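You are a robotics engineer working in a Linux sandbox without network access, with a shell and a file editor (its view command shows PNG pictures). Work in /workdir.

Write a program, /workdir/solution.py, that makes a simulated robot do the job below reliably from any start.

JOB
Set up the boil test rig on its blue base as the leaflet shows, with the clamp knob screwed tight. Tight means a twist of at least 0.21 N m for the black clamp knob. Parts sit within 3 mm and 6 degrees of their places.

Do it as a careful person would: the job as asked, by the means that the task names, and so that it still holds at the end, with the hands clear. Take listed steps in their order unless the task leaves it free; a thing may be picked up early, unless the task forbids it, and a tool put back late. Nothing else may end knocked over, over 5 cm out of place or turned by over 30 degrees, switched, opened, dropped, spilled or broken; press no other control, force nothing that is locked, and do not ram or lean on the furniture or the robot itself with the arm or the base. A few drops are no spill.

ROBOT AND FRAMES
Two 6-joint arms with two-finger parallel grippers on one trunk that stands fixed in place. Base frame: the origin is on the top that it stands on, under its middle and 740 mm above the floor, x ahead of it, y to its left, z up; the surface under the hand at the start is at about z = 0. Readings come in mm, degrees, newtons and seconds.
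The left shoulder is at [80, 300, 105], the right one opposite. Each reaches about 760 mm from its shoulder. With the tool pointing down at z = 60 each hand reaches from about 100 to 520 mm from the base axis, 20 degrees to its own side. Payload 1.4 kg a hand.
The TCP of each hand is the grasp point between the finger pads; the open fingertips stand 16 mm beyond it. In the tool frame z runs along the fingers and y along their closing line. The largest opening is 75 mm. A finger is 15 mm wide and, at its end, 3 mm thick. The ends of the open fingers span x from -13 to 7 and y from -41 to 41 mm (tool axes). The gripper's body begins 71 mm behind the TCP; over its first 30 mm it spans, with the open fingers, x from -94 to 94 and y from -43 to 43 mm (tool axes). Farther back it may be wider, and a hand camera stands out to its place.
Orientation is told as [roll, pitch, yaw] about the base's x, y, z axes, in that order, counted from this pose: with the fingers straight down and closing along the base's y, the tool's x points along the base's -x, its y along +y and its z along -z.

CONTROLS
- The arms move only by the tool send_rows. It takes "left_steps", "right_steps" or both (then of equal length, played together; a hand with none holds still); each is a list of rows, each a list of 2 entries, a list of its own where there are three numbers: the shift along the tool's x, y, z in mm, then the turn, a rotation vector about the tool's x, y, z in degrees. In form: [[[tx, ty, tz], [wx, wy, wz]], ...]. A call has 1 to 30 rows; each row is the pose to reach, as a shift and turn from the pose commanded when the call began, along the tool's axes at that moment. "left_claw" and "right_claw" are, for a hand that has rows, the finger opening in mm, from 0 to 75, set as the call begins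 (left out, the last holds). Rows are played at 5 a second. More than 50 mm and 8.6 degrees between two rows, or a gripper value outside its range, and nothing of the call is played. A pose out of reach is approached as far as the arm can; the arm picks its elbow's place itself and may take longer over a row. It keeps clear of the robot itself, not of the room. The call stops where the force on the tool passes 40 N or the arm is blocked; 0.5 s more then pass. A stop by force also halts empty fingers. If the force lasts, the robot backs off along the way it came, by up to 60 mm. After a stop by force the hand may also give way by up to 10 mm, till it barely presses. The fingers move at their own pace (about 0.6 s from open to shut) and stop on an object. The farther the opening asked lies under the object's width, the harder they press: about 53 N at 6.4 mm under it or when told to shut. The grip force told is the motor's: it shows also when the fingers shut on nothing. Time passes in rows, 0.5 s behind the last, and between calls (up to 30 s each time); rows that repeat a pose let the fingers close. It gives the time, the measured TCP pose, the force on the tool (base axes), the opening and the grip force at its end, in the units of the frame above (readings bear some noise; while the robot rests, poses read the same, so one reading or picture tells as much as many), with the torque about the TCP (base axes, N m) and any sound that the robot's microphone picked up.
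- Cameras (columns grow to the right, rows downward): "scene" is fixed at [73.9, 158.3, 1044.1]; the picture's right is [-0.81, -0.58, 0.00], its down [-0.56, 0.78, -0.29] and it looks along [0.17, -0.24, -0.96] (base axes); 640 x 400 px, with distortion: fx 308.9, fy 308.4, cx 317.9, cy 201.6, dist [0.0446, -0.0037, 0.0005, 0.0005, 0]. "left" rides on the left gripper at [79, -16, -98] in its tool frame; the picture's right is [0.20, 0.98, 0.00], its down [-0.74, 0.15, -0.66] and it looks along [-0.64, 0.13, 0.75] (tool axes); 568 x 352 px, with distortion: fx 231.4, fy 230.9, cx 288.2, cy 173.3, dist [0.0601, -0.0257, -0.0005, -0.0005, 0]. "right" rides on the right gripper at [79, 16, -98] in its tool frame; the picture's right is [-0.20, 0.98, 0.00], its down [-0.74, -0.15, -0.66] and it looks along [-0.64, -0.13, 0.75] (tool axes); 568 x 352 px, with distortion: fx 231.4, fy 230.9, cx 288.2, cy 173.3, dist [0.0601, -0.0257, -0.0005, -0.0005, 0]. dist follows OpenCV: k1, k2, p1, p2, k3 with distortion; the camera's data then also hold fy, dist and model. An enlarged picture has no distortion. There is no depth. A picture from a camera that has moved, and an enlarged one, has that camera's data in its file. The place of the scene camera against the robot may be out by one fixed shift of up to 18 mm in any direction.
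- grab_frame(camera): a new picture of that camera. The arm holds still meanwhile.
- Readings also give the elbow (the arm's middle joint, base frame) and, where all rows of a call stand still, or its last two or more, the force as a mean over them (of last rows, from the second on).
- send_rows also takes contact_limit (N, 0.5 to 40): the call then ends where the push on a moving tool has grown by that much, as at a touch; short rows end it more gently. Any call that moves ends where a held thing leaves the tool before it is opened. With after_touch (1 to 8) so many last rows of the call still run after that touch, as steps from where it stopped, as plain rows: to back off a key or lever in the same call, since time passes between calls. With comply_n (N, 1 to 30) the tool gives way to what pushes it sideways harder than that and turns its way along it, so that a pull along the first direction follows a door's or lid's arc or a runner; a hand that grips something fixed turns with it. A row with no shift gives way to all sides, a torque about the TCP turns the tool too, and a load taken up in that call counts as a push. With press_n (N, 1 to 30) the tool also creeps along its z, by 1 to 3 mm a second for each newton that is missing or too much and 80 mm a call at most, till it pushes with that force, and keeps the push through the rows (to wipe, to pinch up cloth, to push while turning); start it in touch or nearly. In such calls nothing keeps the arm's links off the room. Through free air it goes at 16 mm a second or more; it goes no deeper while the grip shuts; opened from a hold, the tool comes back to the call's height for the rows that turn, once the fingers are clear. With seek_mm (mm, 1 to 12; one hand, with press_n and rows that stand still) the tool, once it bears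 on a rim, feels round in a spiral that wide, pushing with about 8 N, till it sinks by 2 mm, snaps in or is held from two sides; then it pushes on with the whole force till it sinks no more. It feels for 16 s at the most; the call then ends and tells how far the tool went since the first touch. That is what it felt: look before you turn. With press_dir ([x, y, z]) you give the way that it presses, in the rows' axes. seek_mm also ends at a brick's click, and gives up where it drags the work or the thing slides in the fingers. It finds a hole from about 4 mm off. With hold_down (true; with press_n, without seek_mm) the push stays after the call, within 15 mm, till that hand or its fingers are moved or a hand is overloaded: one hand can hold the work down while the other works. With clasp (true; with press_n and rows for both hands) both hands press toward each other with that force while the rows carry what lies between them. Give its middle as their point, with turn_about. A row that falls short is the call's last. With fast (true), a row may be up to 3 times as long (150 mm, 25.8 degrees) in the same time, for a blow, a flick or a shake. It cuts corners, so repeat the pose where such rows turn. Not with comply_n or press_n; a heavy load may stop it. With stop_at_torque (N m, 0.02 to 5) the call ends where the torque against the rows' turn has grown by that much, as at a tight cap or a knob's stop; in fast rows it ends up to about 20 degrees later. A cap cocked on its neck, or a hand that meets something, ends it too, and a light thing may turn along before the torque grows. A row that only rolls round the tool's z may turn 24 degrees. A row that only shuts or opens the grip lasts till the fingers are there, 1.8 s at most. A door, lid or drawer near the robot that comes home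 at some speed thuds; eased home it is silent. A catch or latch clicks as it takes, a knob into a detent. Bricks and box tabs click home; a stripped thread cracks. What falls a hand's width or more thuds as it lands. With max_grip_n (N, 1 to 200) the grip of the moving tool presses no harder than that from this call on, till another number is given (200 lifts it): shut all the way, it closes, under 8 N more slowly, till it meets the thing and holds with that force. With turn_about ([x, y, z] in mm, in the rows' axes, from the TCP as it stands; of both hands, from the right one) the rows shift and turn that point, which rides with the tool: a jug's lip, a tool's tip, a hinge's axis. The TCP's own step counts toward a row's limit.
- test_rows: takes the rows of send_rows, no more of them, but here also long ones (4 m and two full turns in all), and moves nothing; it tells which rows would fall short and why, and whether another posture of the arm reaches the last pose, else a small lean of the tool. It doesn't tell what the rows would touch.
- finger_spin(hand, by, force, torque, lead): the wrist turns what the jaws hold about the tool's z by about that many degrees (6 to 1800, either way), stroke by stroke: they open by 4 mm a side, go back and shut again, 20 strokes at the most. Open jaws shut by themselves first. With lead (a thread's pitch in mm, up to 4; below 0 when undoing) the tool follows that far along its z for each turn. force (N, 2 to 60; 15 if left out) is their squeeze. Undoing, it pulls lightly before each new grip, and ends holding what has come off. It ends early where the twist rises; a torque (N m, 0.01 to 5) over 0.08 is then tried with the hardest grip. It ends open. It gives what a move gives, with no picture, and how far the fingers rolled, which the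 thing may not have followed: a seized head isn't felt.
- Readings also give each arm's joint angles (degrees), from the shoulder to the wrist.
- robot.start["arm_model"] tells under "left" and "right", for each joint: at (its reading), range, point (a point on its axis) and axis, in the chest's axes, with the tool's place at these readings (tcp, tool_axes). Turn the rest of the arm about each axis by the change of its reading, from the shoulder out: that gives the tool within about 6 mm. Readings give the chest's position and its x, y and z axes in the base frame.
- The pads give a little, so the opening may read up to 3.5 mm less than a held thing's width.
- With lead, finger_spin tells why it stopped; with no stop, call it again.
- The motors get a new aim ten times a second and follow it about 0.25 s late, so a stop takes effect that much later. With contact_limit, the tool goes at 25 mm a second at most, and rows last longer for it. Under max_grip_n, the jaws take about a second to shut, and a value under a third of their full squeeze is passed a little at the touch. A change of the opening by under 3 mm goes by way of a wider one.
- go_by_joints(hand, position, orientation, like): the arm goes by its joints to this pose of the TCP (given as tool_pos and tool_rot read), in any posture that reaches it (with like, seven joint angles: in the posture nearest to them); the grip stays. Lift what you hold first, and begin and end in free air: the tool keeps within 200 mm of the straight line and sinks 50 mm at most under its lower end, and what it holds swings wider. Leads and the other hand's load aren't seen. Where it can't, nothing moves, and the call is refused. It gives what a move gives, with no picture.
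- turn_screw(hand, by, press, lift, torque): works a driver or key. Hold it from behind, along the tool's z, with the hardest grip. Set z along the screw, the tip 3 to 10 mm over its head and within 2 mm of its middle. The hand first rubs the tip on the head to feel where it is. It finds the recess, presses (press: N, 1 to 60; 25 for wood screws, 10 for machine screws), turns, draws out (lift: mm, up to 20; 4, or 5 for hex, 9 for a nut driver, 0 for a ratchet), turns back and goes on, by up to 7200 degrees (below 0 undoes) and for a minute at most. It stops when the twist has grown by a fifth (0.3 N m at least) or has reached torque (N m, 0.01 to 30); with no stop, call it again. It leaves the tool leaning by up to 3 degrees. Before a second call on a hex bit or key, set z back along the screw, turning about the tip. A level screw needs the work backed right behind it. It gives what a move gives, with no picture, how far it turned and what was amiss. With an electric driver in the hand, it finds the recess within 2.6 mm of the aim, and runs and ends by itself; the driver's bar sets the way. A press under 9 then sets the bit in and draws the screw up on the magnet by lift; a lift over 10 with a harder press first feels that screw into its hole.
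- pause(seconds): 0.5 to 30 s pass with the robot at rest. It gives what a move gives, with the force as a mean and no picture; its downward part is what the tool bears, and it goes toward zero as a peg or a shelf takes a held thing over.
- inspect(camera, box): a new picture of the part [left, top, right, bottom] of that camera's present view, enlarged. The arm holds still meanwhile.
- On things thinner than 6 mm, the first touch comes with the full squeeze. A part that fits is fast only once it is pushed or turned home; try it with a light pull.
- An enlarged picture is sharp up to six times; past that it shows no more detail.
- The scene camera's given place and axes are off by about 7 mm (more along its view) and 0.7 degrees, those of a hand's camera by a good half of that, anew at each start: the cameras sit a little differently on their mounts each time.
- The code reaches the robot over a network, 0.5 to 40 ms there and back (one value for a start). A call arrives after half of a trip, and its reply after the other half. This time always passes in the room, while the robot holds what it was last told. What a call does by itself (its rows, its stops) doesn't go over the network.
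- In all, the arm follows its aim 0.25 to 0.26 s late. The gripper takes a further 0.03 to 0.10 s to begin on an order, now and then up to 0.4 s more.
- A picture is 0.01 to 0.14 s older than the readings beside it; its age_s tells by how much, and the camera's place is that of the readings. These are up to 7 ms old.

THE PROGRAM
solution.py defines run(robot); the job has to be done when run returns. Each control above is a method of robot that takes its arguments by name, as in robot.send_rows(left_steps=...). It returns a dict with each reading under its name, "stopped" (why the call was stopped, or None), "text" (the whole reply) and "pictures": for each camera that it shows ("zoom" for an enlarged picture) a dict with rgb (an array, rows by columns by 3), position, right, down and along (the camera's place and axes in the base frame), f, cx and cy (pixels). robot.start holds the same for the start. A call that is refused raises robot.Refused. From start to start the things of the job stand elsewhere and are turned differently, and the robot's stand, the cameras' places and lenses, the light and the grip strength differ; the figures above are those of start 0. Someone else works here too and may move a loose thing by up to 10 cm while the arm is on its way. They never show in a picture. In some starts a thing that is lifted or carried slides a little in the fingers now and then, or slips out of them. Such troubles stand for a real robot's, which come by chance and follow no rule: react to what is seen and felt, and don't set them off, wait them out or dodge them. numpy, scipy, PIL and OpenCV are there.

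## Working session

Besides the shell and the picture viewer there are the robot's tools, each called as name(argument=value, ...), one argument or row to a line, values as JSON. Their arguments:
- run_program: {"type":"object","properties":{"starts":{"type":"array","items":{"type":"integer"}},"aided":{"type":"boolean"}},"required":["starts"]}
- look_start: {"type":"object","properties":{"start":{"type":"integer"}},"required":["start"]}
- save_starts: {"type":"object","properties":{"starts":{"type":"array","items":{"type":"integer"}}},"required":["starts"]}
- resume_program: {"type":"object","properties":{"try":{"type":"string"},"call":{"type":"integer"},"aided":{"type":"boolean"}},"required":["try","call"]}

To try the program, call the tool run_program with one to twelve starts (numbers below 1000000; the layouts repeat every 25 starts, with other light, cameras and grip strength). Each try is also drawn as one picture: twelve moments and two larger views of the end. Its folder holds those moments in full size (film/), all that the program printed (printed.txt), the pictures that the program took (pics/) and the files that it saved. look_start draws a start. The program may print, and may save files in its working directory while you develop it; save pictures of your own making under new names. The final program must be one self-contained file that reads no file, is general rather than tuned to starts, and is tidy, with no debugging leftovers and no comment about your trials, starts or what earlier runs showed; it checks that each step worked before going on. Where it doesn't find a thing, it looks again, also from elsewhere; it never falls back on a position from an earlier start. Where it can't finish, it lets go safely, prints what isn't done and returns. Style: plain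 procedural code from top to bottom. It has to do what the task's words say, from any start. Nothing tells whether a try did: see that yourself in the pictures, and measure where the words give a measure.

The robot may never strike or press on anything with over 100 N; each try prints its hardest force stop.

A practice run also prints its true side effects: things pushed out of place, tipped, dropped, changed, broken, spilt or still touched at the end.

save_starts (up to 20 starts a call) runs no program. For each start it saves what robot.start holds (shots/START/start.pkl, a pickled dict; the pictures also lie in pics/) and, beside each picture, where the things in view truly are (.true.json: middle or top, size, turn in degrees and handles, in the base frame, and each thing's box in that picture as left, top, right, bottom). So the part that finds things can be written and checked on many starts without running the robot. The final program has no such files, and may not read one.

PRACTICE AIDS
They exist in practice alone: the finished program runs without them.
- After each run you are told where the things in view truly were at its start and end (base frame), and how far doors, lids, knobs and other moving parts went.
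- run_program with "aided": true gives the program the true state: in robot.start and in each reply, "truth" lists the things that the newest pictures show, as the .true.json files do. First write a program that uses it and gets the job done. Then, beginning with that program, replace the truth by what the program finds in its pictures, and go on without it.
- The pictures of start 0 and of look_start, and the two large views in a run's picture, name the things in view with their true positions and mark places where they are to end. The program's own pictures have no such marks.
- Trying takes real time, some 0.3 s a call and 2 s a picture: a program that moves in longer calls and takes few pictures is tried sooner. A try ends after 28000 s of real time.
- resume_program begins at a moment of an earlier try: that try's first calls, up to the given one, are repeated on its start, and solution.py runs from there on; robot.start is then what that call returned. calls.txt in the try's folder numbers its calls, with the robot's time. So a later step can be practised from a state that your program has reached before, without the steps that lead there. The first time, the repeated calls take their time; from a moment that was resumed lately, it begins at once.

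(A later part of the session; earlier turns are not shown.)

```bash
cd /workdir; cat src/d_parts.py src/h_survey.py
```

```text
# ---------------------------------------------------------------- the parts
# Each kind has a mesh to see it by, blocks to keep clear of, and grips as (point, turn, width, merit).

def block(centre, half, corner=0.0, R=np.eye(3)):
    return pose(centre, R), np.array(half, float), corner


def box(low, high):
    return block(np.add(low, high) / 2, np.subtract(high, low) / 2)


def drum(radius, bottom, top, at=(0, 0)):
    return block([*at, (bottom + top) / 2], [radius, radius, (top - bottom) / 2], radius)


def moved(T, blocks):
    return [(T @ P, half, corner) for P, half, corner in blocks]


def grips(width, heights, along=(0,), headings=(0,), merit=0.0):
    """The first height holds best; each one after it is a little worse."""
    return [(np.array([x, 0.0, z]), turn(Z * h), width, merit - 0.5 * i) for i, z in enumerate(heights) for x in along for h in headings]


def by_ends(length, at=(0, 0, 0)):
    return [(np.array(at, float), turn(X * side), length, -4.0) for side in (90, -90)]


def skin_of(shape, spacing):
    """Points along a shape's sharp edges, about that far apart."""
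    a, b = shape["V"][shape["ends"][shape["fold"]]].transpose(1, 0, 2)
    points = np.vstack([np.linspace(u, v, 2 + int(2 * norm(u - v) / spacing)) for u, v in zip(a, b)])
    return points[np.unique(np.floor(points / spacing), axis=0, return_index=True)[1]]


def kind(name, solids, blocks=(), holds=(), turns=1, flips=False, rests=(0,)):
    """turns: how often it maps on itself about its axis (24 when round); rests: the tilts that it can lie at."""
    shape = {**mesh(*solids), "round": turns == ROUND}
    same = pose(R=spin(Z, np.arange(turns) * 360.0 / turns))
    periods = [360 / (1 + flips) if tilt % 180 else 1 if turns == ROUND else 360 / turns for tilt in rests]
    lies = [spin(Z, np.arange(0, period, 7.5)) @ turn(X * tilt) for tilt, period in zip(rests, periods)]
    return Record(name=name, solids=solids, shape=shape, blocks=list(blocks), grips=list(holds), rests=rests, lies=np.vstack(lies),
                  same=np.concatenate([same, same @ pose(R=turn(Y * 180))]) if flips else same,
                  middle=shape["middle"], radius=shape["radius"], foot=Z * shape["V"][:, 2].min(), skin=skin_of(shape, 7.0),
                  outlines={}, holds={})


def sleeve(half):
    return square([(9.3, -half), (11.5, -half), (11.5, half), (9.3, half), (7.6, half - 1.8), (7.6, 1.8 - half)], closed=True)


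def slot(at, across):
    profile = [(47.2, 1.8, 14), (50.1, 4.85, 14), (50.1, 4.85, 28), (49, 2.7, 28), (47.2, 1.8, 26)]
    return prism([(b, a, z) if across else (a, b, z) for a, b, z in profile], at, closed=True)


ROUND = 24
STOVE, POST, BACK_SLOT, SIDE_SLOT = (-5, 22), (-5, -68), (55, 22), (-5, 88)

BASE_SOLIDS = [
    prism([(67 - back, 100 - back, z) for back, z in ((1.4, 4.3), (0.4, 4.7), (0, 5.7), (0, 12.5), (0.4, 13.5), (1.4, 13.9))]),
    lathe([(29.2, 14), (31.5, 14), (31.5, 17.5), (30.2, 17.5), (29.2, 16.5)], STOVE, closed=True),
    square([(7, 14), (7, 166.3), (4.5, 171.5)], POST), lathe([(3.7, 171.5), (3.7, 185), (2.7, 186)], POST, sides=16),
    slot(SIDE_SLOT, False), slot(BACK_SLOT, True)]
BASE = kind("blue base", BASE_SOLIDS,
            [box((-67, -100, 0), (67, 100, 14)), drum(32, 14, 18, STOVE), box((-12, -75, 14), (2, -61, 171)),
             drum(4, 171, 186, POST), box((-55, 83, 14), (45, 93, 28)), box((50, -28, 14), (60, 72, 28))])
BENCH = mesh(*BASE_SOLIDS, prism([(150, 380, -9), (150, 380, 0)], (30, 0)))
TILE = kind("heat tile", [lathe([(26.5, -7), (28, -5.5), (28, 6.5), (27.5, 7), (22.2, 7), (21.2, 6), (21.2, 0.5)])],
            [drum(28, -7, 7)], grips(56, (3, 4.5, 6, 7.5)) + grips(56, (-2, -4.5), merit=-4), ROUND, rests=(0, 180))
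BURNER = kind("burner", [lathe([(19, -11), (20, -10), (20, 9.5), (18.5, 11), (13.5, 11), (12, 9.5), (12, -7)])],
              [drum(20, -11, 11)], grips(40, (3, 5, 7, 9)) + by_ends(22), ROUND, rests=(0, 90, 180))
WICK = kind("wick", [lathe([(10, -15), (11, -14), (11, 14), (10, 15)])],
            [drum(11, -15, 15)], grips(22, (8, 10.5, 12, 13.5)) + by_ends(30), ROUND, True, (0, 90))
SIMMER = kind("simmer ring", [lathe([(21.5, -6), (23, -6), (23, 5), (22, 6), (13.1, 6), (13.1, 2), (21.5, 2)], closed=True)],
              [drum(23, -6, 6)], grips(46, (1.5, 3, 4.5, 6)) + grips(46, (-2, -4.5), merit=-4), ROUND, rests=(0, 180))
SPACER = kind("spacer", [sleeve(29.5)], [block((0, 0, 0), (11.5, 11.5, 29.5))], grips(23, (19, 23, 26)) + by_ends(59), 4, True, (0, 90))
POT_RING = kind("pot ring", [
    sleeve(10), prism([(23.5, 6, -10), (23.5, 6, 2)], (34.9, 0)),
    lathe([(21.5, -10), (33, -10), (33, 2), (30.5, 2), (29.5, 1), (29.5, -7.5), (21.5, -7.5)], (90, 0), closed=True)],
    [block((0, 0, 0), (11.5, 11.5, 10)), box((11, -6, -10), (58, 6, 2)), drum(33, -10, 2, (90, 0))],
    grips(23, (2, 5, -3), headings=(0, 180)) + grips(12, (-2, 0.5), (22, 34), (0, 180), -0.5)
    + grips(66, (-1.5,), (90,), range(0, 360, 30), -3), rests=(0, 180))
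POT = kind("pot", [lathe([(26, -25), (28, -23), (28, 25), (26.5, 25), (26.5, -23)])],
           [drum(28, -25, 25)], grips(56, (14, 18)) + by_ends(50), ROUND, rests=(0, 90, 180))
LID = kind("lid", [lathe([(23.5, -8.5), (25, -3), (29, -3), (29, 0), (13, 0), (13, 8.5), (9, 8.5), (7.5, 7), (7.5, -8.5)], closed=True)],
           [drum(25, -8.5, -3), drum(29, -3, 0), drum(13, 0, 8.5)],
           grips(26, (6, 7.5, 9, 10.5)) + grips(58, (-1.5, 1, -4), merit=-4), ROUND, rests=(0, 180))
BUNG = kind("bung", [lathe([(6.8, -8.5), (7.4, -0.4), (11, -0.4), (11, 8.5), (6.3, 8.5), (3.9, 4), (3.9, -8.5)], closed=True)],
            [drum(7.4, -8.5, -0.4), drum(11, -0.4, 8.5)], grips(22, (4, 6, 7.5, 9, 10.5)) + grips(22, (2, 0.5), merit=-1),
            ROUND, rests=(0, 63, 90, 180))
PROBE_ARM = kind("probe arm", [
    sleeve(10), prism([(35.8, 5.9, -10), (35.8, 5.9, 1.6)], (47.2, 0)),
    lathe([(3, -10), (8.9, -10), (8.9, 2), (5.3, 2), (3, -2)], (90, 0), closed=True, sides=24)],
    [block((0, 0, 0), (11.5, 11.5, 10)), box((11, -6, -10), (82, 6, 2)), drum(9, -10, 2, (90, 0))],
    grips(23, (2, 5, -3), headings=(0, 180)) + grips(12, (-2, 0.5), (24, 40), (0, 180), -0.5)
    + grips(18, (-1.5,), (90,), range(0, 360, 30), -3) + by_ends(12, (30, 0, -4)), rests=(0, 90, 180, 270))
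KNOB = kind("knob", [lathe([(4.3, 0), (4.3, -11), (9.6, -11), (9.6, -3), (15.7, -3), (15.7, 10), (14.9, 11)])],
            [drum(10, -11, -3), drum(16, -3, 11)], grips(32, (4, 6, 8)), ROUND, rests=(0, 53, 90, 180))
THERMOMETER = kind("thermometer", [lathe([(0.5, -44), (1.6, -39), (1.6, 32), (21, 32), (21, 43.5)])],
                   [drum(2, -44, 32), drum(21, 32, 44)], grips(42, (38, 40)), ROUND, rests=(90, 76, 180))
SCREEN = kind("draft screen", [prism([(43, 1, -45), (46, 1, -42), (46, 1, 42), (43, 1, 45)])],
              [block((0, 0, 0), (46, 1, 45))], grips(2, (33, 38), (0, -20, 20, -36, 36)), 2, rests=(0,))
LEAFLET = kind("leaflet", [placed(pose(R=turn(Y * 27)), prism([(0.5, 210, 0), (0.5, 210, 297)]))],
               [block((68, 0, 132), (5, 217, 152), R=turn(Y * 27)), box((0, -217, 0), (193, 217, 12))])

FLAT = (TILE, SIMMER, LID, POT_RING, PROBE_ARM)
LEAFLET_ROOM = block((260, 0, 132), (8, 600, 150), R=turn(Y * 27))

# The bench's fixed furniture, from the point on the board under the middle of the blue base.
BOARD = box((-120, -380, -9), (180, 380, 0))
FURNITURE = [box((102, 122, 0), (120, 228, 15)), box((102, 247, 0), (120, 353, 15)), drum(15, 0, 43, (110, -330)),
             box((405, -1500, 0), (900, 1500, 900)), box((-900, 605, 0), (900, 900, 900)), box((-900, -1500, 650), (900, 1500, 900))]

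HOLDERS = [pose((111, y, 45), turn(Z * 90)) for y in (175, 300)]


def step(part, onto, at, entry, yaw=0, drop=0):
    """A part, what takes it, and where; entry is how far it goes in, drop how far it may slide home by itself."""
    return Record(kind=part, onto=onto, seat=pose(at, turn(Z * yaw)), entry=entry, drop=drop)


LEAFLET_STEPS = [
    step(TILE, BASE, (*STOVE, 21), 4), step(BURNER, TILE, (0, 0, 11.5), 7), step(WICK, BURNER, (0, 0, 8), 18),
    step(SIMMER, BURNER, (0, 0, 9), 13), step(SPACER, BASE, (*POST, 43.5), 158, drop=40),
    step(POT_RING, BASE, (*POST, 83), 99, 90, 20), step(SPACER, BASE, (*POST, 122.5), 79), step(POT, POT_RING, (90, 0, 17.5), 10),
    step(LID, POT, (0, 0, 28), 6), step(BUNG, LID, (0, 0, 8.9), 8), step(PROBE_ARM, BASE, (*POST, 162), 20, 90),
    step(KNOB, BASE, (*POST, 191), 7), step(THERMOMETER, PROBE_ARM, (90, 0, -30), 76),
    step(SCREEN, BASE, (*BACK_SLOT, 59), 14, 90), step(SCREEN, BASE, (*SIDE_SLOT, 59), 14)]

PLACES = {BASE: np.eye(4)}
for each in LEAFLET_STEPS:
    each.place = PLACES[each.kind] = PLACES[each.onto] @ each.seat

# Colours against the grey table, on the log scale: brightness, red less green, green less blue.
COLOURS = {TILE: (0.34, 0.13, 0.24), BURNER: (-0.15, 0.29, 0.67), WICK: (0.5, 0.06, 0.12), SIMMER: (0.08, 0.47, 0.44),
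           SPACER: (-0.7, 0.05, 0.1), POT_RING: (-0.55, 0.78, 0.18), POT: (-0.1, 0.04, 0.05), LID: (0.0, 0.27, 0.35),
           BUNG: (-0.15, 0.65, 0.46), PROBE_ARM: (-0.38, -0.44, 0.41), KNOB: (-0.45, 0.03, 0.04), THERMOMETER: (-0.1, 0.08, 0.1)}
GROUND_COLOURS = np.array([(0, 0, 0), (0.18, 0.19, 0.27), (-0.19, -0.16, -0.17)])


# ---------------------------------------------------------------- finding the loose parts

PLATE = BASE.blocks[0]


def beyond(job, points, flat):
    """How far the points lie outside the board or the plate, along its x and y."""
    return np.abs(apply(inverse((job.bench if flat is BOARD else job.base.pose) @ flat[0]), points)[..., :2]) - flat[1][:2]


def rim_of(flat):
    P, half, _ = flat
    return [(shifted(P, side * (half + 1) * axis - Z), half * (1 - axis) + 2 * axis - Z, 0.0) for axis in (X, Y) for side in (-1, 1)]


def known_blocks(job, *without):
    """All that is accounted for; after a setback a part may have come to lie on the plate, so only its rim is."""
    if not job.setbacks:
        return obstacles(job, *without)
    return obstacles(job, job.base, *without) + moved(job.base.pose, BASE.blocks[1:] + rim_of(PLATE))


def ground_height(job, points):
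    return sum(2 * flat[1][2] * np.clip(-0.3 - beyond(job, points, flat).max(-1) / 3, 0, 1) for flat in (BOARD, PLATE))


def settled(job, kind, T, eye):
    """The poses moved along the line of sight till the part touches what is under it."""
    for _ in range(2):
        skin, way = apply(T, kind.skin), eye - apply(T, kind.middle)
        T = shifted(T, way / way[..., 2:] * (ground_height(job, skin) - skin[..., 2]).max(-1, keepdims=True))
    return T


def leanings(job, spot, radius):
    """The turns by which a part at this spot may lean off the board's edge."""
    out, turns = beyond(job, spot, BOARD), [np.eye(3)]
    for k in np.flatnonzero((np.abs(out) < radius) & (out.max() < radius)):
        outward = job.bench[:3, k] * np.sign(apply(inverse(job.bench @ BOARD[0]), spot)[k])
        turns += [turn(np.cross(Z, outward) * angle) for angle in (8, 16, 25)]
    return np.array(turns)


def colours_around(job, pic, middle):
    """Lines of sight on a grid around the point, and the colours that they meet, freed of the light's cast."""
    eye, steps = pic["pose"][:3, 3], np.linspace(-65, 65, 40)
    rays = middle - eye + np.stack(np.meshgrid(steps, steps), -1).reshape(-1, 2) @ pic["pose"][:3, :2].T
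    rays = np.vstack([middle - eye, rays[in_frame(pic, rays @ pic["pose"][:3, :3])]])
    tones = sample(pic["tone"], project(pic, rays @ pic["pose"][:3, :3])[None])[0]
    colours = tones @ np.array([[1 / 3, 1, 0], [1 / 3, -1, 1], [1 / 3, 0, -1]])
    under = GROUND_COLOURS[np.round(ground_height(job, on_ground(eye, rays)) / 11).astype(int)]
    return Record(eye=eye, rays=rays, colours=colours - np.median(colours - under, 0))


def on_ground(eye, rays):
    return eye - unit(rays) * (eye[2] - 3) / np.minimum(unit(rays)[..., 2:], -0.1)


def colour_miss(kind, colours):
    return np.linalg.norm((colours - COLOURS[kind]) / ((0.4, 0.07, 0.11) + 0.14 * np.abs(COLOURS[kind])), axis=-1)


def colour_under(kind, T, grid):
    on = hidden(kind.shape, apply(inverse(T), grid.eye), apply(inverse(T), grid.eye + 2 * grid.rays))
    return np.median(grid.colours[on], 0) if on.any() else np.full(3, 9.0)


def fit_lying(job, pic, kind, T):
    """Fit a part that lies on the bench."""
    C = pic["pose"]
    per_mm = pic["f"] / norm(apply(T, kind.middle) - C[:3, 3])
    pixels = per_mm * max(4, kind.radius / 7)
    for reach in ((pixels, pixels / 2), (pixels / 3, max(2.0, 0.7 * per_mm))):
        T = settled(job, kind, T, C[:3, 3])
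        tilt = 8 if len(leanings(job, apply(T, kind.middle), kind.radius)) > 1 else 2
        back = np.kron(np.eye(2), T[:3, :3])
        fit = fit_pose(kind.shape, T, [(pic, C, [])], back.T @ held_by((6, 6, 1.5), (tilt, tilt, 8)) @ back, reach, 260)
        T = fit.pose
    return fit


def guesses_at(job, pic, kind, seed):
    """A few unlike poses near the seed at which the kind's edges match best."""
    eye, span = pic["pose"][:3, 3], kind.radius + 8
    turns = (leanings(job, seed, 1.6 * kind.radius)[:, None] @ kind.lies).reshape(-1, 3, 3)
    poses = settled(job, kind, pose(seed - turns @ kind.middle, turns), eye)
    top = from_above(pic, seed, 2.3 * span, max(kind.radius / 50, 0.5))
    scores, shifts = (np.array(column) for column in zip(*best_shifts(top, kind, inverse(top["pose"]) @ poses, span / top["scale"], 2)))
    poses = shifted(poses, shifts @ top["pose"][:3, :2].T * (eye - apply(poses, kind.middle))[:, 2:] / top["f"])
    skins, guesses = apply(poses, kind.skin[::5]), []
    while len(guesses) < 6 and scores.max() > 0:
        guesses.append(poses[scores.argmax()])
        scores[np.linalg.norm(skins - skins[scores.argmax()], axis=2).mean(1) < 0.2 * kind.radius] = 0
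    return guesses


def overlaps(job, kind, T):
    """Would a part at this pose take up the room of something known?"""
    return clearance(apply(T, (kind.skin + kind.middle) / 2)[None], [0.0], stacked(obstacles(job, job.base)), 1)[0] < 0


def identify(job, arm, seed, kinds):
    """Look closely at the seed; gives the fit, with its kind, that best accounts for the edges and colours there, or None."""
    pic = with_clear_cells(job, look(job, arm, corners_around(seed, (100, 100, 0))), rim_of(BOARD))
    grid, fits = colours_around(job, pic, seed), []
    near = np.linalg.norm(grid.rays - grid.rays[0], axis=1) < 26
    for kind in kinds:
        if (colour_miss(kind, grid.colours[near]) < 2).sum() > 3:
            for T in guesses_at(job, pic, kind, seed):
                if colour_miss(kind, colour_under(kind, T, grid)) < 4:
                    fit = fit_lying(job, pic, kind, T)
                    fit.kind, fit.miss = kind, colour_miss(kind, colour_under(kind, fit.pose, grid))
                    usual = abs(angle_between(fit.pose[:3, 2], Z) - angle_between(kind.lies[0][:, 2], Z)) < 40
                    fit.trust = (1 if usual else 0.8) / (1 + fit.miss ** 2 / 5)
                    fits.append(fit)
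    fits = [fit for fit in fits if fit.in_view > min(fit.kind.radius / 45, 0.4) and fit.trust * fit.evidence > 17
            and fit.trust * (fit.share - CHANCE) * fit.in_view ** 0.5 > 0.11 and not overlaps(job, fit.kind, fit.pose)]
    return max(fits, key=lambda fit: fit.trust * fit.evidence, default=None)


def on_show(job, pic, points, blocks):
    """Which points does the picture show, with neither the arms nor these blocks in the way?"""
    eye, arm, other = pic["pose"][:3, 3], pic["arm"], other_arm(job, pic["arm"])
    seen = in_frame(pic, apply(inverse(pic["pose"]), points), 0)
    shape, tool = pic["grippers"][HANDS.index(arm.hand)]
    seen[seen] = ~hidden(shape, apply(inverse(tool), eye), apply(inverse(tool), points[seen]))
    arms = arm_blocks(other, posture(job, other), opening_of(job, other)) + arm_blocks(arm, posture(job, arm))[4:]
    seen[seen] = ~blocked(eye, points[seen], blocks + arms)
    return seen


def with_clear_cells(job, pic, board_parts):
    uv = np.stack(np.meshgrid(*(np.arange(0, size, CELL) for size in pic["size"]), indexing="ij"), -1) + (CELL - 1) / 2
    rays = np.concatenate([uv - pic["centre"], np.full(uv.shape[:2] + (1,), pic["f"])], -1) @ pic["pose"][:3, :3].T
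    points = on_ground(pic["pose"][:3, 3], rays)
    clear = on_bench(job, points)
    clear[clear] = on_show(job, pic, points[clear], known_blocks(job) + moved(job.bench, board_parts))
    return {**pic, "clear": cv2.erode(clear.astype(np.uint8), np.ones((2, 2))) > 0}


def on_bench(job, points):
    x, y, _ = np.moveaxis(points - job.bench[1, 3] * Y, -1, 0)
    return (x > -45) & (x < job.bench[0, 3] + 400) & (y > -575) & (y < 600)


def seeds_in(job, pic):
    """Places on the bench where sharp edges run several ways and nothing known accounts for them, strongest first."""
    eye = pic["pose"][:3, 3]
    corners = [block(corner, (5, 5, 4)) for corner in corners_around(BOARD[0][:3, 3], BOARD[1] * (1, 1, 0))[::2]]
    top = from_above(with_clear_cells(job, pic, corners), np.append(eye[:2], 14), min(1.6 * eye[2], 480), 1.5)
    shown = cv2.erode((top["shown"] & (elevation(eye - top["spots"]) > 32)).astype(np.uint8), np.ones((3, 3)))
    sharp = top["tone"] - cv2.GaussianBlur(top["tone"], (0, 0), 2.0)
    gx, gy = (cv2.Sobel(sharp, cv2.CV_32F, dx, 1 - dx, scale=0.25) for dx in (1, 0))
    xx, xy, yy = (gx * gx).sum(2), (gx * gy).sum(2), (gy * gy).sum(2)
    xx, xy, yy = [cv2.GaussianBlur(part * shown / (xx + yy + 0.07 ** 2), (0, 0), 8) for part in (xx, xy, yy)]
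    crossing = (xx + yy - np.hypot(xx - yy, 2 * xy)) / 2
    peaks = (crossing == cv2.dilate(crossing, np.ones((21, 21)))) & (crossing > 0.055)
    return top["spots"][peaks][np.argsort(-crossing[peaks])]


def loose(job, kind=None):
    return [thing for thing in job.things if not thing.seated and not thing.held and kind in (None, thing.kind)]


def scan(job, arm):
    """Take in anew all loose parts that this hand's camera shows; gives its picture."""
    wide, wanted = look(job, arm), [step.kind for step in LEAFLET_STEPS[len(job.mounted):]]
    eye, kinds = wide["pose"][:3, 3], [kind for kind in COLOURS if kind in wanted]
    job.things = [thing for thing in job.things if thing.seated or thing.kind in wanted]
    stale = [thing for thing in loose(job) if thing.kind in kinds and elevation(eye - thing.pose[:3, 3]) > 40
             and on_show(job, wide, apply(thing.pose, 1.15 * thing.kind.skin), obstacles(job, thing)).all()]
    job.things = [thing for thing in job.things if thing not in stale]
    known, unnamed = len(job.things), []
    for seed in seeds_in(job, wide):
        if not blocked(eye, np.array([2 * seed - eye]), [b for t in job.things[known:] for b in moved(t.pose, t.kind.blocks)])[0]:
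            fit = identify(job, arm, seed, kinds)
            if fit:
                new_thing(job, fit.kind, fit.pose)
            else:
                unnamed.append(2 * seed - eye)
    for thing in stale:
        if all(norm(thing.pose[:3, 3] - other.pose[:3, 3]) > 20 for other in job.things[known:]):
            fit = identify(job, arm, apply(thing.pose, thing.kind.middle), [thing.kind])
            if fit:
                new_thing(job, fit.kind, fit.pose)
            elif blocked(eye, np.reshape(unnamed, (-1, 3)), moved(thing.pose, thing.kind.blocks)).any():
                job.things.append(thing)
    return wide


def bench_spots(job):
    """A grid over the part of the table where loose things can lie within reach."""
    spots = np.array([(x, y, 15.0) for x in range(-10, 640, 25) for y in range(-525, 576, 25)]) + job.bench[1, 3] * Y
    spots[:, 2] = np.maximum(ground_height(job, spots) + 6, 15)
    near = np.min([np.linalg.norm(spots - foot[:3, 3], axis=1) for foot in FOOT.values()], 0) < 600
    return spots[near & (clearance(spots[:, None], [0.0], stacked(known_blocks(job, *loose(job))), 20) > 12)]


def survey(job, spots, done, side=0 * X):
    """Look over the spots, view by view, till done() holds; side tilts the choice of views to one side."""
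    while len(spots) and not done():
        apart = np.linalg.norm(spots[:, None] - spots, axis=2)
        middle = spots[((apart < 150).sum(1) - np.linalg.norm(spots - job.base.pose[:3, 3], axis=1) / 12).argmax()]
        away = np.linalg.norm(spots - middle, axis=1)

        def liking(arm, q, eyes):
            ways = eyes - middle
            return np.minimum(elevation(ways), 72) / 12 - np.abs(np.linalg.norm(ways, axis=1) - 400) / 100 + 4 * unit(ways) @ side

        try:
            arm = take_view(job, best_views(job, list(job.arms.values()), job.dice.permutation(spots[away < 190])[:24], liking, checks=10))
            pic = scan(job, arm)
            seen = on_show(job, pic, spots, obstacles(job, *loose(job))) & (elevation(pic["pose"][:3, 3] - spots) > 40)
        except Trouble:
            seen = away < 80
        spots = spots[~seen & (away > 45)]
```

```bash
cd /workdir; cat src/i_plan.py src/f_motion.py src/z_run.py
```

```text
# ---------------------------------------------------------------- choosing holds
# A part is taken and set down along an upright line. Where no one hold serves both its place and its seat, it is
# set down on the bench another way round and taken again.

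LEANS = np.arange(-180, 180, 7.5)
TAKE_GAP, RELEASE_GAP = 13.0, 6.0
BENCH_RISES = np.array([45.0, 25, 12, 0])
REGRIP_COST = 4.0


def holds_of(arm, kind):
    """All ways to hold a kind: the tool's pose in the part's frame, the width between the pads, and a cost."""
    if arm.hand not in kind.holds:
        found = []
        for point, way, width, merit in kind.grips:
            axes = way @ np.array([tool_axes(0, lean) for lean in LEANS])
            tools = pose(point - axes @ PINCH, axes)
            fingers, palm = (clearance(apply(tools, balls[:, :3]), balls[:, 3], stacked(kind.blocks), 8) for balls in hand_balls(arm, width + 4))
            found += [(tool, width, -merit) for tool in tools[(fingers > 0.3) & (palm > 6)]]
        kind.holds[arm.hand] = Record(**dict(zip(("tools", "widths", "costs"), map(np.array, zip(*found)))))
    return kind.holds[arm.hand]


def upward(tools):
    """The way that is nearest to straight up and lies along the pads."""
    closing = tools[..., :3, 1]
    return unit(Z - closing[..., 2:] * closing)


def strain(arm, q, width, spread, stacks):
    """How awkward and how tight these postures are: nothing at best, endless where they cannot be had.

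    The stacks are what lies under the hand, what the open hand must keep clear of, and what the shut fingers must.
    """
    (fingers, palm), shut = hand_balls(arm, min(width + spread, WIDEST)), hand_balls(arm, width)[0]
    under, around = (arm_clearance(arm, q, [fingers, palm + [0, 0, 0, 2]], stack, enough) for stack, enough in zip(stacks, (3, 6)))
    around = np.minimum(around, 2 * clearance(apply(chain(arm.foot, q)[-1], shut[:, :3]), shut[:, 3], stacks[2], 3) + 1)
    room = room_of(arm, q)
    cost = (np.interp(room, (0.5, 4, 8, 16), (9, 3, 1, 0)) + np.interp(under, (-1, 1, 3), (6, 0.8, 0))
            + np.interp(around, (-3, 0, 2, 6), (24, 6, 1.5, 0)) + np.interp(wrist_reach(q), (80, 170), (1.5, 0))
            + np.interp(np.abs(q[:, 4]), (45, 75), (0, 1.5)))
    return np.where((room > 0.5) & (under > -1) & (around > -3), cost, np.inf)


def ways_at(job, arm, thing, holds, T, rises=BENCH_RISES, spread=TAKE_GAP, drop=0, slant=0.5, stroke=0):
    """For each hold, the best way to have the thing at T or at a pose just like it: cost, tool pose, and the rise left over.

    A round thing may be asked to turn clockwise from there by so many degrees of stroke.
    """
    other = other_arm(job, arm)
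    around = obstacles(job, thing) + arm_blocks(other, other.home, NARROW)
    stacks = stacked(supports(job)), stacked(around + (moved(T, thing.kind.blocks) if spread == TAKE_GAP else [])), stacked(around)
    tools = T @ thing.kind.same[:, None] @ holds.tools
    costs, left = np.full(tools.shape[:2], np.inf), np.zeros(tools.shape[:2])
    upright = (np.abs(tools[..., 2, 1]) < slant) & (tools[..., 2, 2] < 0.1)
    for width in np.unique(holds.widths):
        i, k = np.nonzero(upright & (holds.widths == width))
        q = solve_joints(arm.foot, shifted(tools[i, k, None], rises[:, None] * upward(tools[i, k, None])))
        camera = apply(tools[i, k], arm.given_mount[:3, 3])[:, 2]
        near = (joint_room(q[:, rises >= drop]) > 0.5).all(1) & (camera + drop > 20)
        if near.any():
            i, k, q = i[near], k[near], q[near]
            along = strain(arm, q.reshape(-1, 6), width, spread, stacks).reshape(len(q), -1)
            worst = np.maximum.accumulate(along, 1) + np.where(rises <= drop, 0.08 * rises.clip(0), np.inf)
            lean = np.degrees(np.arctan2(-tools[i, k, 2, 0], -tools[i, k, 2, 2]))
            costs[i, k] = worst.min(1) + np.abs(lean - 22) / 60 + 3 * np.abs(tools[i, k, 2, 1])
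            left[i, k] = rises[worst.argmin(1)]
    costs = np.max([np.roll(costs, k, 0) for k in range(1 + stroke * ROUND // 360)], 0)
    best = costs.argmin(0), np.arange(len(holds.widths))
    return Record(costs=costs[best], tools=tools[best], left=left[best])


def receiver(job, step):
    return next(thing for thing in job.things if thing.seated and thing.kind is step.onto)


def place_of(job, step):
    """Where the step's part belongs for now; till it is clamped, the pot ring droops with all that it bears."""
    if step.kind not in (POT, LID, BUNG):
        return job.base.pose @ step.place
    level = job.base.pose @ PLACES[POT_RING]
    ring = next(thing for thing in job.mounted if thing.kind is POT_RING)
    droop = rotvec_of((inverse(level) @ ring.pose)[:3, :3]) * Y
    return level @ pose(R=turn(droop)) @ inverse(PLACES[POT_RING]) @ step.place


def seat_of(job, step):
    """Where the step's part goes in the thing that takes it; within the play that it has there, toward its true place."""
    on, place = receiver(job, step).pose @ step.seat, place_of(job, step)
    way = (place[:3, 3] - on[:3, 3]) * [1, 1, 0]
    return pose(on[:3, 3] + unit(way) * min(norm(way), 0.6), place[:3, :3])


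def ways_to_seat(job, arm, thing, holds, step):
    """As ways_at, along the whole way in; a hold far to the side of what goes in is of no use here."""
    rises = np.unique(np.r_[0:step.drop + 1:4, 8:step.entry + 10:16, step.entry + 26])[::-1].astype(float)
    ways = ways_at(job, arm, thing, holds, seat_of(job, step), rises, RELEASE_GAP, step.drop)
    ways.costs[np.linalg.norm(apply(holds.tools, PINCH)[:, :2], axis=1) > 60] = np.inf
    return ways


def free_places(job, thing, turns):
    """The thing in these turns on level bench, at a few spots that have room around them."""
    kind, stack, spots = thing.kind, stacked(obstacles(job, thing)), bench_spots(job)
    liking = clearance(spots[:, None], [0.0], stack, kind.radius + 45) - np.abs(spots[:, 0] - 270) / 5 - np.abs(spots[:, 1]) / 8
    liking += job.dice.uniform(0, 6 * job.setbacks, len(spots)) - 100 * (np.abs(beyond(job, spots, BOARD).max(1)) < 25)
    places = []
    for _ in range(8):
        spot = spots[liking.argmax()]
        liking -= 1000 * (np.linalg.norm(spots - spot, axis=1) < 100)
        poses = settled(job, kind, pose(spot - turns @ kind.middle, turns), spot + 1e5 * Z)
        skins = apply(poses, kind.skin)
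        places += list(poses[(np.ptp(ground_height(job, skins), axis=1) < 0.5) & (clearance(skins, [0.0], stack, 20) > 14)])
    return places


def rate_stops(job, thing, onward):
    """Poses at which to let the thing go on the bench, each with what it costs to go on from there, cheapest first.

    It may be let go tilted, to tip into its rest: a little if it can lie on its side, steeply if it is flat and lies wrong.
    """
    kind, stops = thing.kind, []
    tips = [(12, 0)] if kind not in FLAT else [(40, 0), (58, 0), (58, 18), (66, 36), (66, 56)] if thing.pose[2, 2] < 0.5 else []
    turns = kind.lies[::4][kind.lies[::4, 2, 2] > (0.9 if kind in FLAT else -0.1)]
    axes = [heading(h) for h in range(0, 360, 30 if len(kind.same) >= ROUND else 90)]
    for T in free_places(job, thing, turns) if kind is not SCREEN else []:
        cost = min((ways_at(job, arm, thing, holds_of(arm, kind), T, slant=0.1).costs + holds_of(arm, kind).costs + costs).min()
                   for arm, costs in onward.items())
        cost = REGRIP_COST + min(cost, 25 + abs(T[1, 3]) / 100 + job.dice.uniform(0, 3))
        stops.append((cost, T))
        for angle, rise in tips:
            tilted = np.array([T @ pose(R=turn(axis * angle)) for axis in axes if abs(T[2, :3] @ axis) < 0.1])
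            stops += [(cost + 1 + (angle + 2 * rise) / 24, S) for S in shifted(settled(job, kind, tilted, T[:3, 3] + 1e5 * Z), rise * Z)]
    return sorted(stops, key=lambda stop: stop[0])


def best_stop(job, arm, thing, holds, limit=np.inf):
    """The cheapest of the rated stops that one of the holds can reach, if under the limit: cost, hold and tool pose."""
    best = limit, None, None
    for cost, T in job.stops:
        if cost + holds.costs.min(initial=np.inf) < best[0]:
            ways = ways_at(job, arm, thing, holds, T, slant=0.8 if thing.kind in FLAT and T[2, 2] < 0.9 else 0.1)
            totals = cost + holds.costs + ways.costs
            if totals.min() < best[0]:
                best = totals.min(), totals.argmin(), ways.tools[totals.argmin()]
    return best


def plan_take(job, thing, step, in_place):
    """The arm, the tool's pose and the width with which to take the thing, on to its seat or to a stop on the bench.

    In place, it is at its seat already and only has to be set right.
    """
    options, onward, best = [], {}, Record(cost=np.inf)
    for arm in job.arms.values():
        holds = holds_of(arm, thing.kind)
        taking = ways_at(job, arm, thing, holds, thing.pose)
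        onward[arm] = np.zeros(len(holds.costs)) if in_place else ways_to_seat(job, arm, thing, holds, step).costs
        taking.costs += job.dice.uniform(0, min(job.setbacks, 5) / 2, len(taking.costs))
        eyes = apply(taking.tools, arm.given_mount[:3, 3]) + 20 * Z
        taking.costs += 3 * blocked(apply(thing.pose, thing.kind.middle), eyes, obstacles(job, thing))
        able = np.isfinite(taking.costs)
        options.append((arm, taking.tools[able], onward[arm][able],
                        Record(tools=holds.tools[able], widths=holds.widths[able], costs=(holds.costs + taking.costs)[able])))
    for arm, tools, seating, holds in options:
        for tool, width, cost in zip(tools, holds.widths, holds.costs + seating):
            if cost < best.cost:
                best = Record(arm=arm, tool=tool, width=width, cost=cost, direct=True, in_place=in_place)
    job.stops = rate_stops(job, thing, onward) if best.cost > 2.5 * REGRIP_COST and not in_place else []
    for arm, tools, _, holds in options:
        cost, k, _ = best_stop(job, arm, thing, holds, best.cost)
        if k is not None:
            best = Record(arm=arm, tool=tools[k], width=holds.widths[k], cost=cost, direct=False, in_place=False)
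    if best.cost == np.inf:
        raise Trouble(f"there is no way to take the {thing.kind.name}")
    return best


# ---------------------------------------------------------------- moving the arms
# The readings are off by what calibration finds: the joints' offsets and their sag, a shift and tilt of the whole
# arm, and the camera's seat. Plans are made in true postures and turned into read ones to be played.

OFFSETS, SAG, FOOT_SEAT, CAMERA_SEAT = slice(0, 6), slice(6, 12), slice(12, 18), slice(18, 24)
USUAL_ERROR = np.array([0.0] * 6 + [0, 0.04, 0.12, 0.3, 0.65, 0] + [0.0] * 12)
ERROR_SPREAD = np.array([0.4, 0.6, 0.8, 3.5, 2, 3] + [0.001, 0.03, 0.05, 0.2, 0.3, 0.001]
                        + [20, 12, 8, 1, 1.5, 1] + [4.0] * 3 + [0.4] * 3)
JOINT_PLAY = np.array([0, 0.16, 0, 0, 0.12, 0])
STICTION = np.array([0.05, 0.12, 0.14, 0.65, 0.5, 0.5])
NARROW = 10.0


def joint_errors(error, q):
    frames = chain(np.eye(4), q)
    screws = joint_screws(frames)
    load = weight_torques(frames, screws)
    return error[OFFSETS] + error[SAG] * load + JOINT_PLAY * np.tanh(load / 0.05) + np.linalg.inv(screws) @ error[FOOT_SEAT]


def true_tool(arm, error, q):
    return chain(arm.foot, q + joint_errors(error, q))[-1]


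def read_joints(job, arm):
    return joint_reading(arm.hand, job.reading)


def tool_pose(job, arm):
    return true_tool(arm, arm.error, read_joints(job, arm))


def posture(job, arm):
    q = read_joints(job, arm)
    return q + joint_errors(arm.error, q)


def as_read(arm, q):
    """The readings at which the arm truly has these postures."""
    goal = chain(arm.foot, q)[-1]
    read = solve_joints(arm.foot @ nudge(arm.error[FOOT_SEAT], np.zeros(3)), goal) - arm.error[OFFSETS]
    for _ in range(3):
        read = np.clip(read, LOWEST - 4, HIGHEST + 4)
        read = solve_joints(arm.foot, goal @ inverse(true_tool(arm, arm.error, read)) @ chain(arm.foot, read)[-1])
    return np.clip(read, LOWEST - 4, HIGHEST + 4)


def room_of(arm, q):
    """The joint room of postures, in truth and as the robot reads them; less near the robot itself and where it once could not get."""
    read = as_read(arm, q)
    room = np.min([joint_room(q), joint_room(read), np.interp(own_clearance(arm, q), (-20, -4, 4, 26), (-9, 0, 1.3, 16))]
                  + [(sweep(q, barred) - 35) / 4 for barred in arm.barred], 0)
    return np.where(sweep(read + joint_errors(arm.error, read), q) < 2, room, -9)


def opening_of(job, arm):
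    return job.reading[arm.hand + "_grip_width"]


def rest(job, seconds=0.5):
    job.reading, job.at_rest = job.robot.pause(seconds=seconds), True


def play(job, arm, aims, claw=None):
    """Send the joints through the aims; tells whether they got through without a stop."""
    options = {} if claw is None else {arm.hand + "_claw": float(np.clip(claw, 0, WIDEST))}
    aims, arm.meant, job.at_rest = np.clip(aims, LOWEST - 1.5, HIGHEST + 1.5), None, False
    aims = np.vstack([np.linspace(arm.aim, aims[0], 2 + int(sweep(arm.aim, aims[0]) / 25))[1:-1], aims])
    for first in range(0, len(aims), 30):
        part = aims[first:first + 30]
        poses = chain(FOOT[arm.hand], np.vstack([arm.aim, part]))[-1]
        rows = [[step[:3, 3].tolist(), rotvec_of(step[:3, :3]).tolist()] for step in inverse(poses[0]) @ poses[1:]]
        job.reading = job.robot.send_rows(**{arm.hand + "_steps": rows}, **options)
        job.stopped = job.reading["stopped"]
        if job.stopped or "short by" in job.reading["text"]:
            rest(job)
            arm.aim, arm.way, arm.slack = read_joints(job, arm), np.zeros(6), np.zeros(6)
            arm.barred += [] if job.stopped else [posture(job, arm)]
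            return False
        arm.aim = part[-1]
    return True


def paced(arm, postures, mm, degrees):
    """Pick aims from a fine run of postures, starting and ending gently, and slowly where the readings' error changes fast."""
    q = as_read(arm, postures)
    poses = chain(np.eye(4), q)[-1]
    turns = np.linalg.norm(rotvec_of(poses[1:, :3, :3] @ np.swapaxes(poses[:-1, :3, :3], 1, 2)), axis=1)
    shifts = np.linalg.norm(np.diff(poses[:, :3, 3], axis=0), axis=1)
    joints, errors = (np.abs(np.diff(values, axis=0)).max(1) for values in (q, postures - q))
    cost = np.cumsum(np.max([shifts / mm, turns / degrees, joints / 9, np.minimum(errors, 1) / 0.6], 0))
    shares = np.cumsum([0.45] + [1.0] * math.ceil(cost[-1] - 0.8) + [0.35])
    return q[[*np.minimum(np.searchsorted(cost, shares / shares[-1] * cost[-1]) + 1, len(q) - 1)[:-1], -1]]


def tool_groups(arm, opening):
    """The balls that ride on the tool, with those of what it holds."""
    load = [np.column_stack([apply(arm.hold, arm.load.kind.skin), np.full(len(arm.load.kind.skin), 3.0)])] if arm.load else []
    return hand_balls(arm, opening) + load


def transit_stack(job, arm):
    other = other_arm(job, arm)
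    load = moved(tool_pose(job, other) @ other.hold, other.load.kind.blocks) if other.load else []
    return stacked(supports(job) + obstacles(job) + arm_blocks(other, posture(job, other), opening_of(job, other)) + load)


def anchor(job, arm):
    """Rows only add up, so the robot's aim can stray from the one kept here; this sets it anew."""
    T = chain(FOOT[arm.hand], arm.aim)[-1]
    angles = Rotation.from_matrix(T[:3, :3] @ TOOL_DOWN).as_euler("xyz", degrees=True)
    try:
        job.reading = job.robot.go_by_joints(hand=arm.hand, position=T[:3, 3].tolist(), orientation=angles.tolist(),
                                             like=job.reading[arm.hand + "_joint angles"])
    except job.robot.Refused:
        arm.aim = read_joints(job, arm)


def forget(job, thing, place, news):
    """The thing is gone; the search for it is to begin at this place."""
    job.things.remove(thing)
    job.last_place = place
    raise Trouble(f"the {thing.kind.name} {news}")


def lose_load(job, arm):
    thing, arm.load = arm.load, None
    forget(job, thing, apply(tool_pose(job, arm), PINCH) * (1, 1, 0), "slipped out of the fingers")


def check_hold(job, arm):
    if arm.load and opening_of(job, arm) < arm.held_width - 3:
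        lose_load(job, arm)


def travel(job, arm, goal, claw=None):
    """Go to a posture through free air, above all that may lie loose."""
    groups = tool_groups(arm, max(opening_of(job, arm), claw or 0))
    route = find_path(job, arm, posture(job, arm), goal, groups, transit_stack(job, arm))
    fine = np.vstack([np.linspace(a, b, 3 + int(sweep(a, b) / 2)) for a, b in zip(route, route[1:])])
    aims = paced(arm, fine, *((30, 6) if arm.load else (40, 7.2)))
    done = play(job, arm, np.vstack([aims, aims[-1]]), claw)
    check_hold(job, arm)
    if not done or sweep(read_joints(job, arm), aims[-1]) > 45:
        arm.aim = read_joints(job, arm)
        raise Trouble(f"the {arm.hand} arm did not get through")
    arm.way = np.clip((route[-1] - route[-2]) / (2 * STICTION), -1, 1)
    if sweep(read_joints(job, arm), arm.aim) > 7.5:
        anchor(job, arm)


def go_home(job, arm):
    if sweep(posture(job, arm), arm.home) > 40:
        travel(job, arm, arm.home)


def follow(job, arm, path):
    """Move the aim as the joints change along a run of true postures; it keeps its lead, and leaps the stiction of a joint that turns back."""
    aims, aim = [], arm.aim
    for change in np.diff(as_read(arm, path), axis=0):
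        way = np.clip(arm.way + change / (0.5 * STICTION), -1, 1)
        aim, arm.way = aim + change + STICTION * (way - arm.way), way
        aims.append(aim)
    return play(job, arm, np.array(aims))


def trace(job, arm, poses):
    """Move the tool as from the first of these poses through the others, wherever it is held to now."""
    return follow(job, arm, solve_joints(arm.foot, np.array(poses)))


def glide(job, arm, T, step=20.0):
    """Steer the tool straight to a true pose, by at most so many millimetres a row.

    Only a part of the last glide's miss is made good, or the soft joints would hunt. A wrist joint that would turn back
    by only a little stays put; the three big joints then bring the pinch, or the foot of what is held, to its place.
    """
    now, point = tool_pose(job, arm), apply(arm.hold, arm.load.kind.foot) if arm.load else PINCH
    if arm.meant is not None:
        now = between(now, true_tool(arm, arm.error, arm.meant), 0.35)
    shares = np.linspace(0, 1, 1 + max(1, math.ceil(max(np.divide(gap(now, T), (step, min(step / 2.5, 5)))))))
    path = solve_joints(arm.foot, np.array([between(now, T, share) for share in shares]))
    move = path[-1] - path[0]
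    spared = np.where((move * arm.way <= 0) & (np.abs(move) < 1.1 * STICTION) & (np.arange(6) > 2), -move, 0)
    slopes = (apply(chain(arm.foot, path[-1] + 0.01 * np.eye(6))[-1], point) - apply(T, point)).T / 0.01
    spared[:3] = -np.linalg.solve(slopes[:, :3], slopes @ spared)
    path += shares[:, None] * spared
    done = follow(job, arm, np.vstack([path, path[-1], path[-1]]))
    arm.meant = as_read(arm, path[-1]) if done else None
    return done


def relax(job, arm):
    """Bring the aim back to the lead that it had in free air, so that the hand presses on nothing."""
    play(job, arm, (read_joints(job, arm) + arm.slack)[None])


def set_claw(job, arm, opening):
    play(job, arm, np.array([arm.aim] * 2), opening)


def run(robot):
    job = new_job(robot)
    try:
        get_ready(job)
        for step in LEAFLET_STEPS:
            mount(job, step)
    except (Trouble, robot.Refused) as trouble:
        print(trouble)
    withdraw(job)
    undone = [f"mount the {step.kind.name}" for step in LEAFLET_STEPS[len(job.mounted):]] + ["tighten the knob"] * (not job.tight)
    print("Not done: " + ", ".join(undone) if undone else "The rig is set up and its knob is tight.")
```

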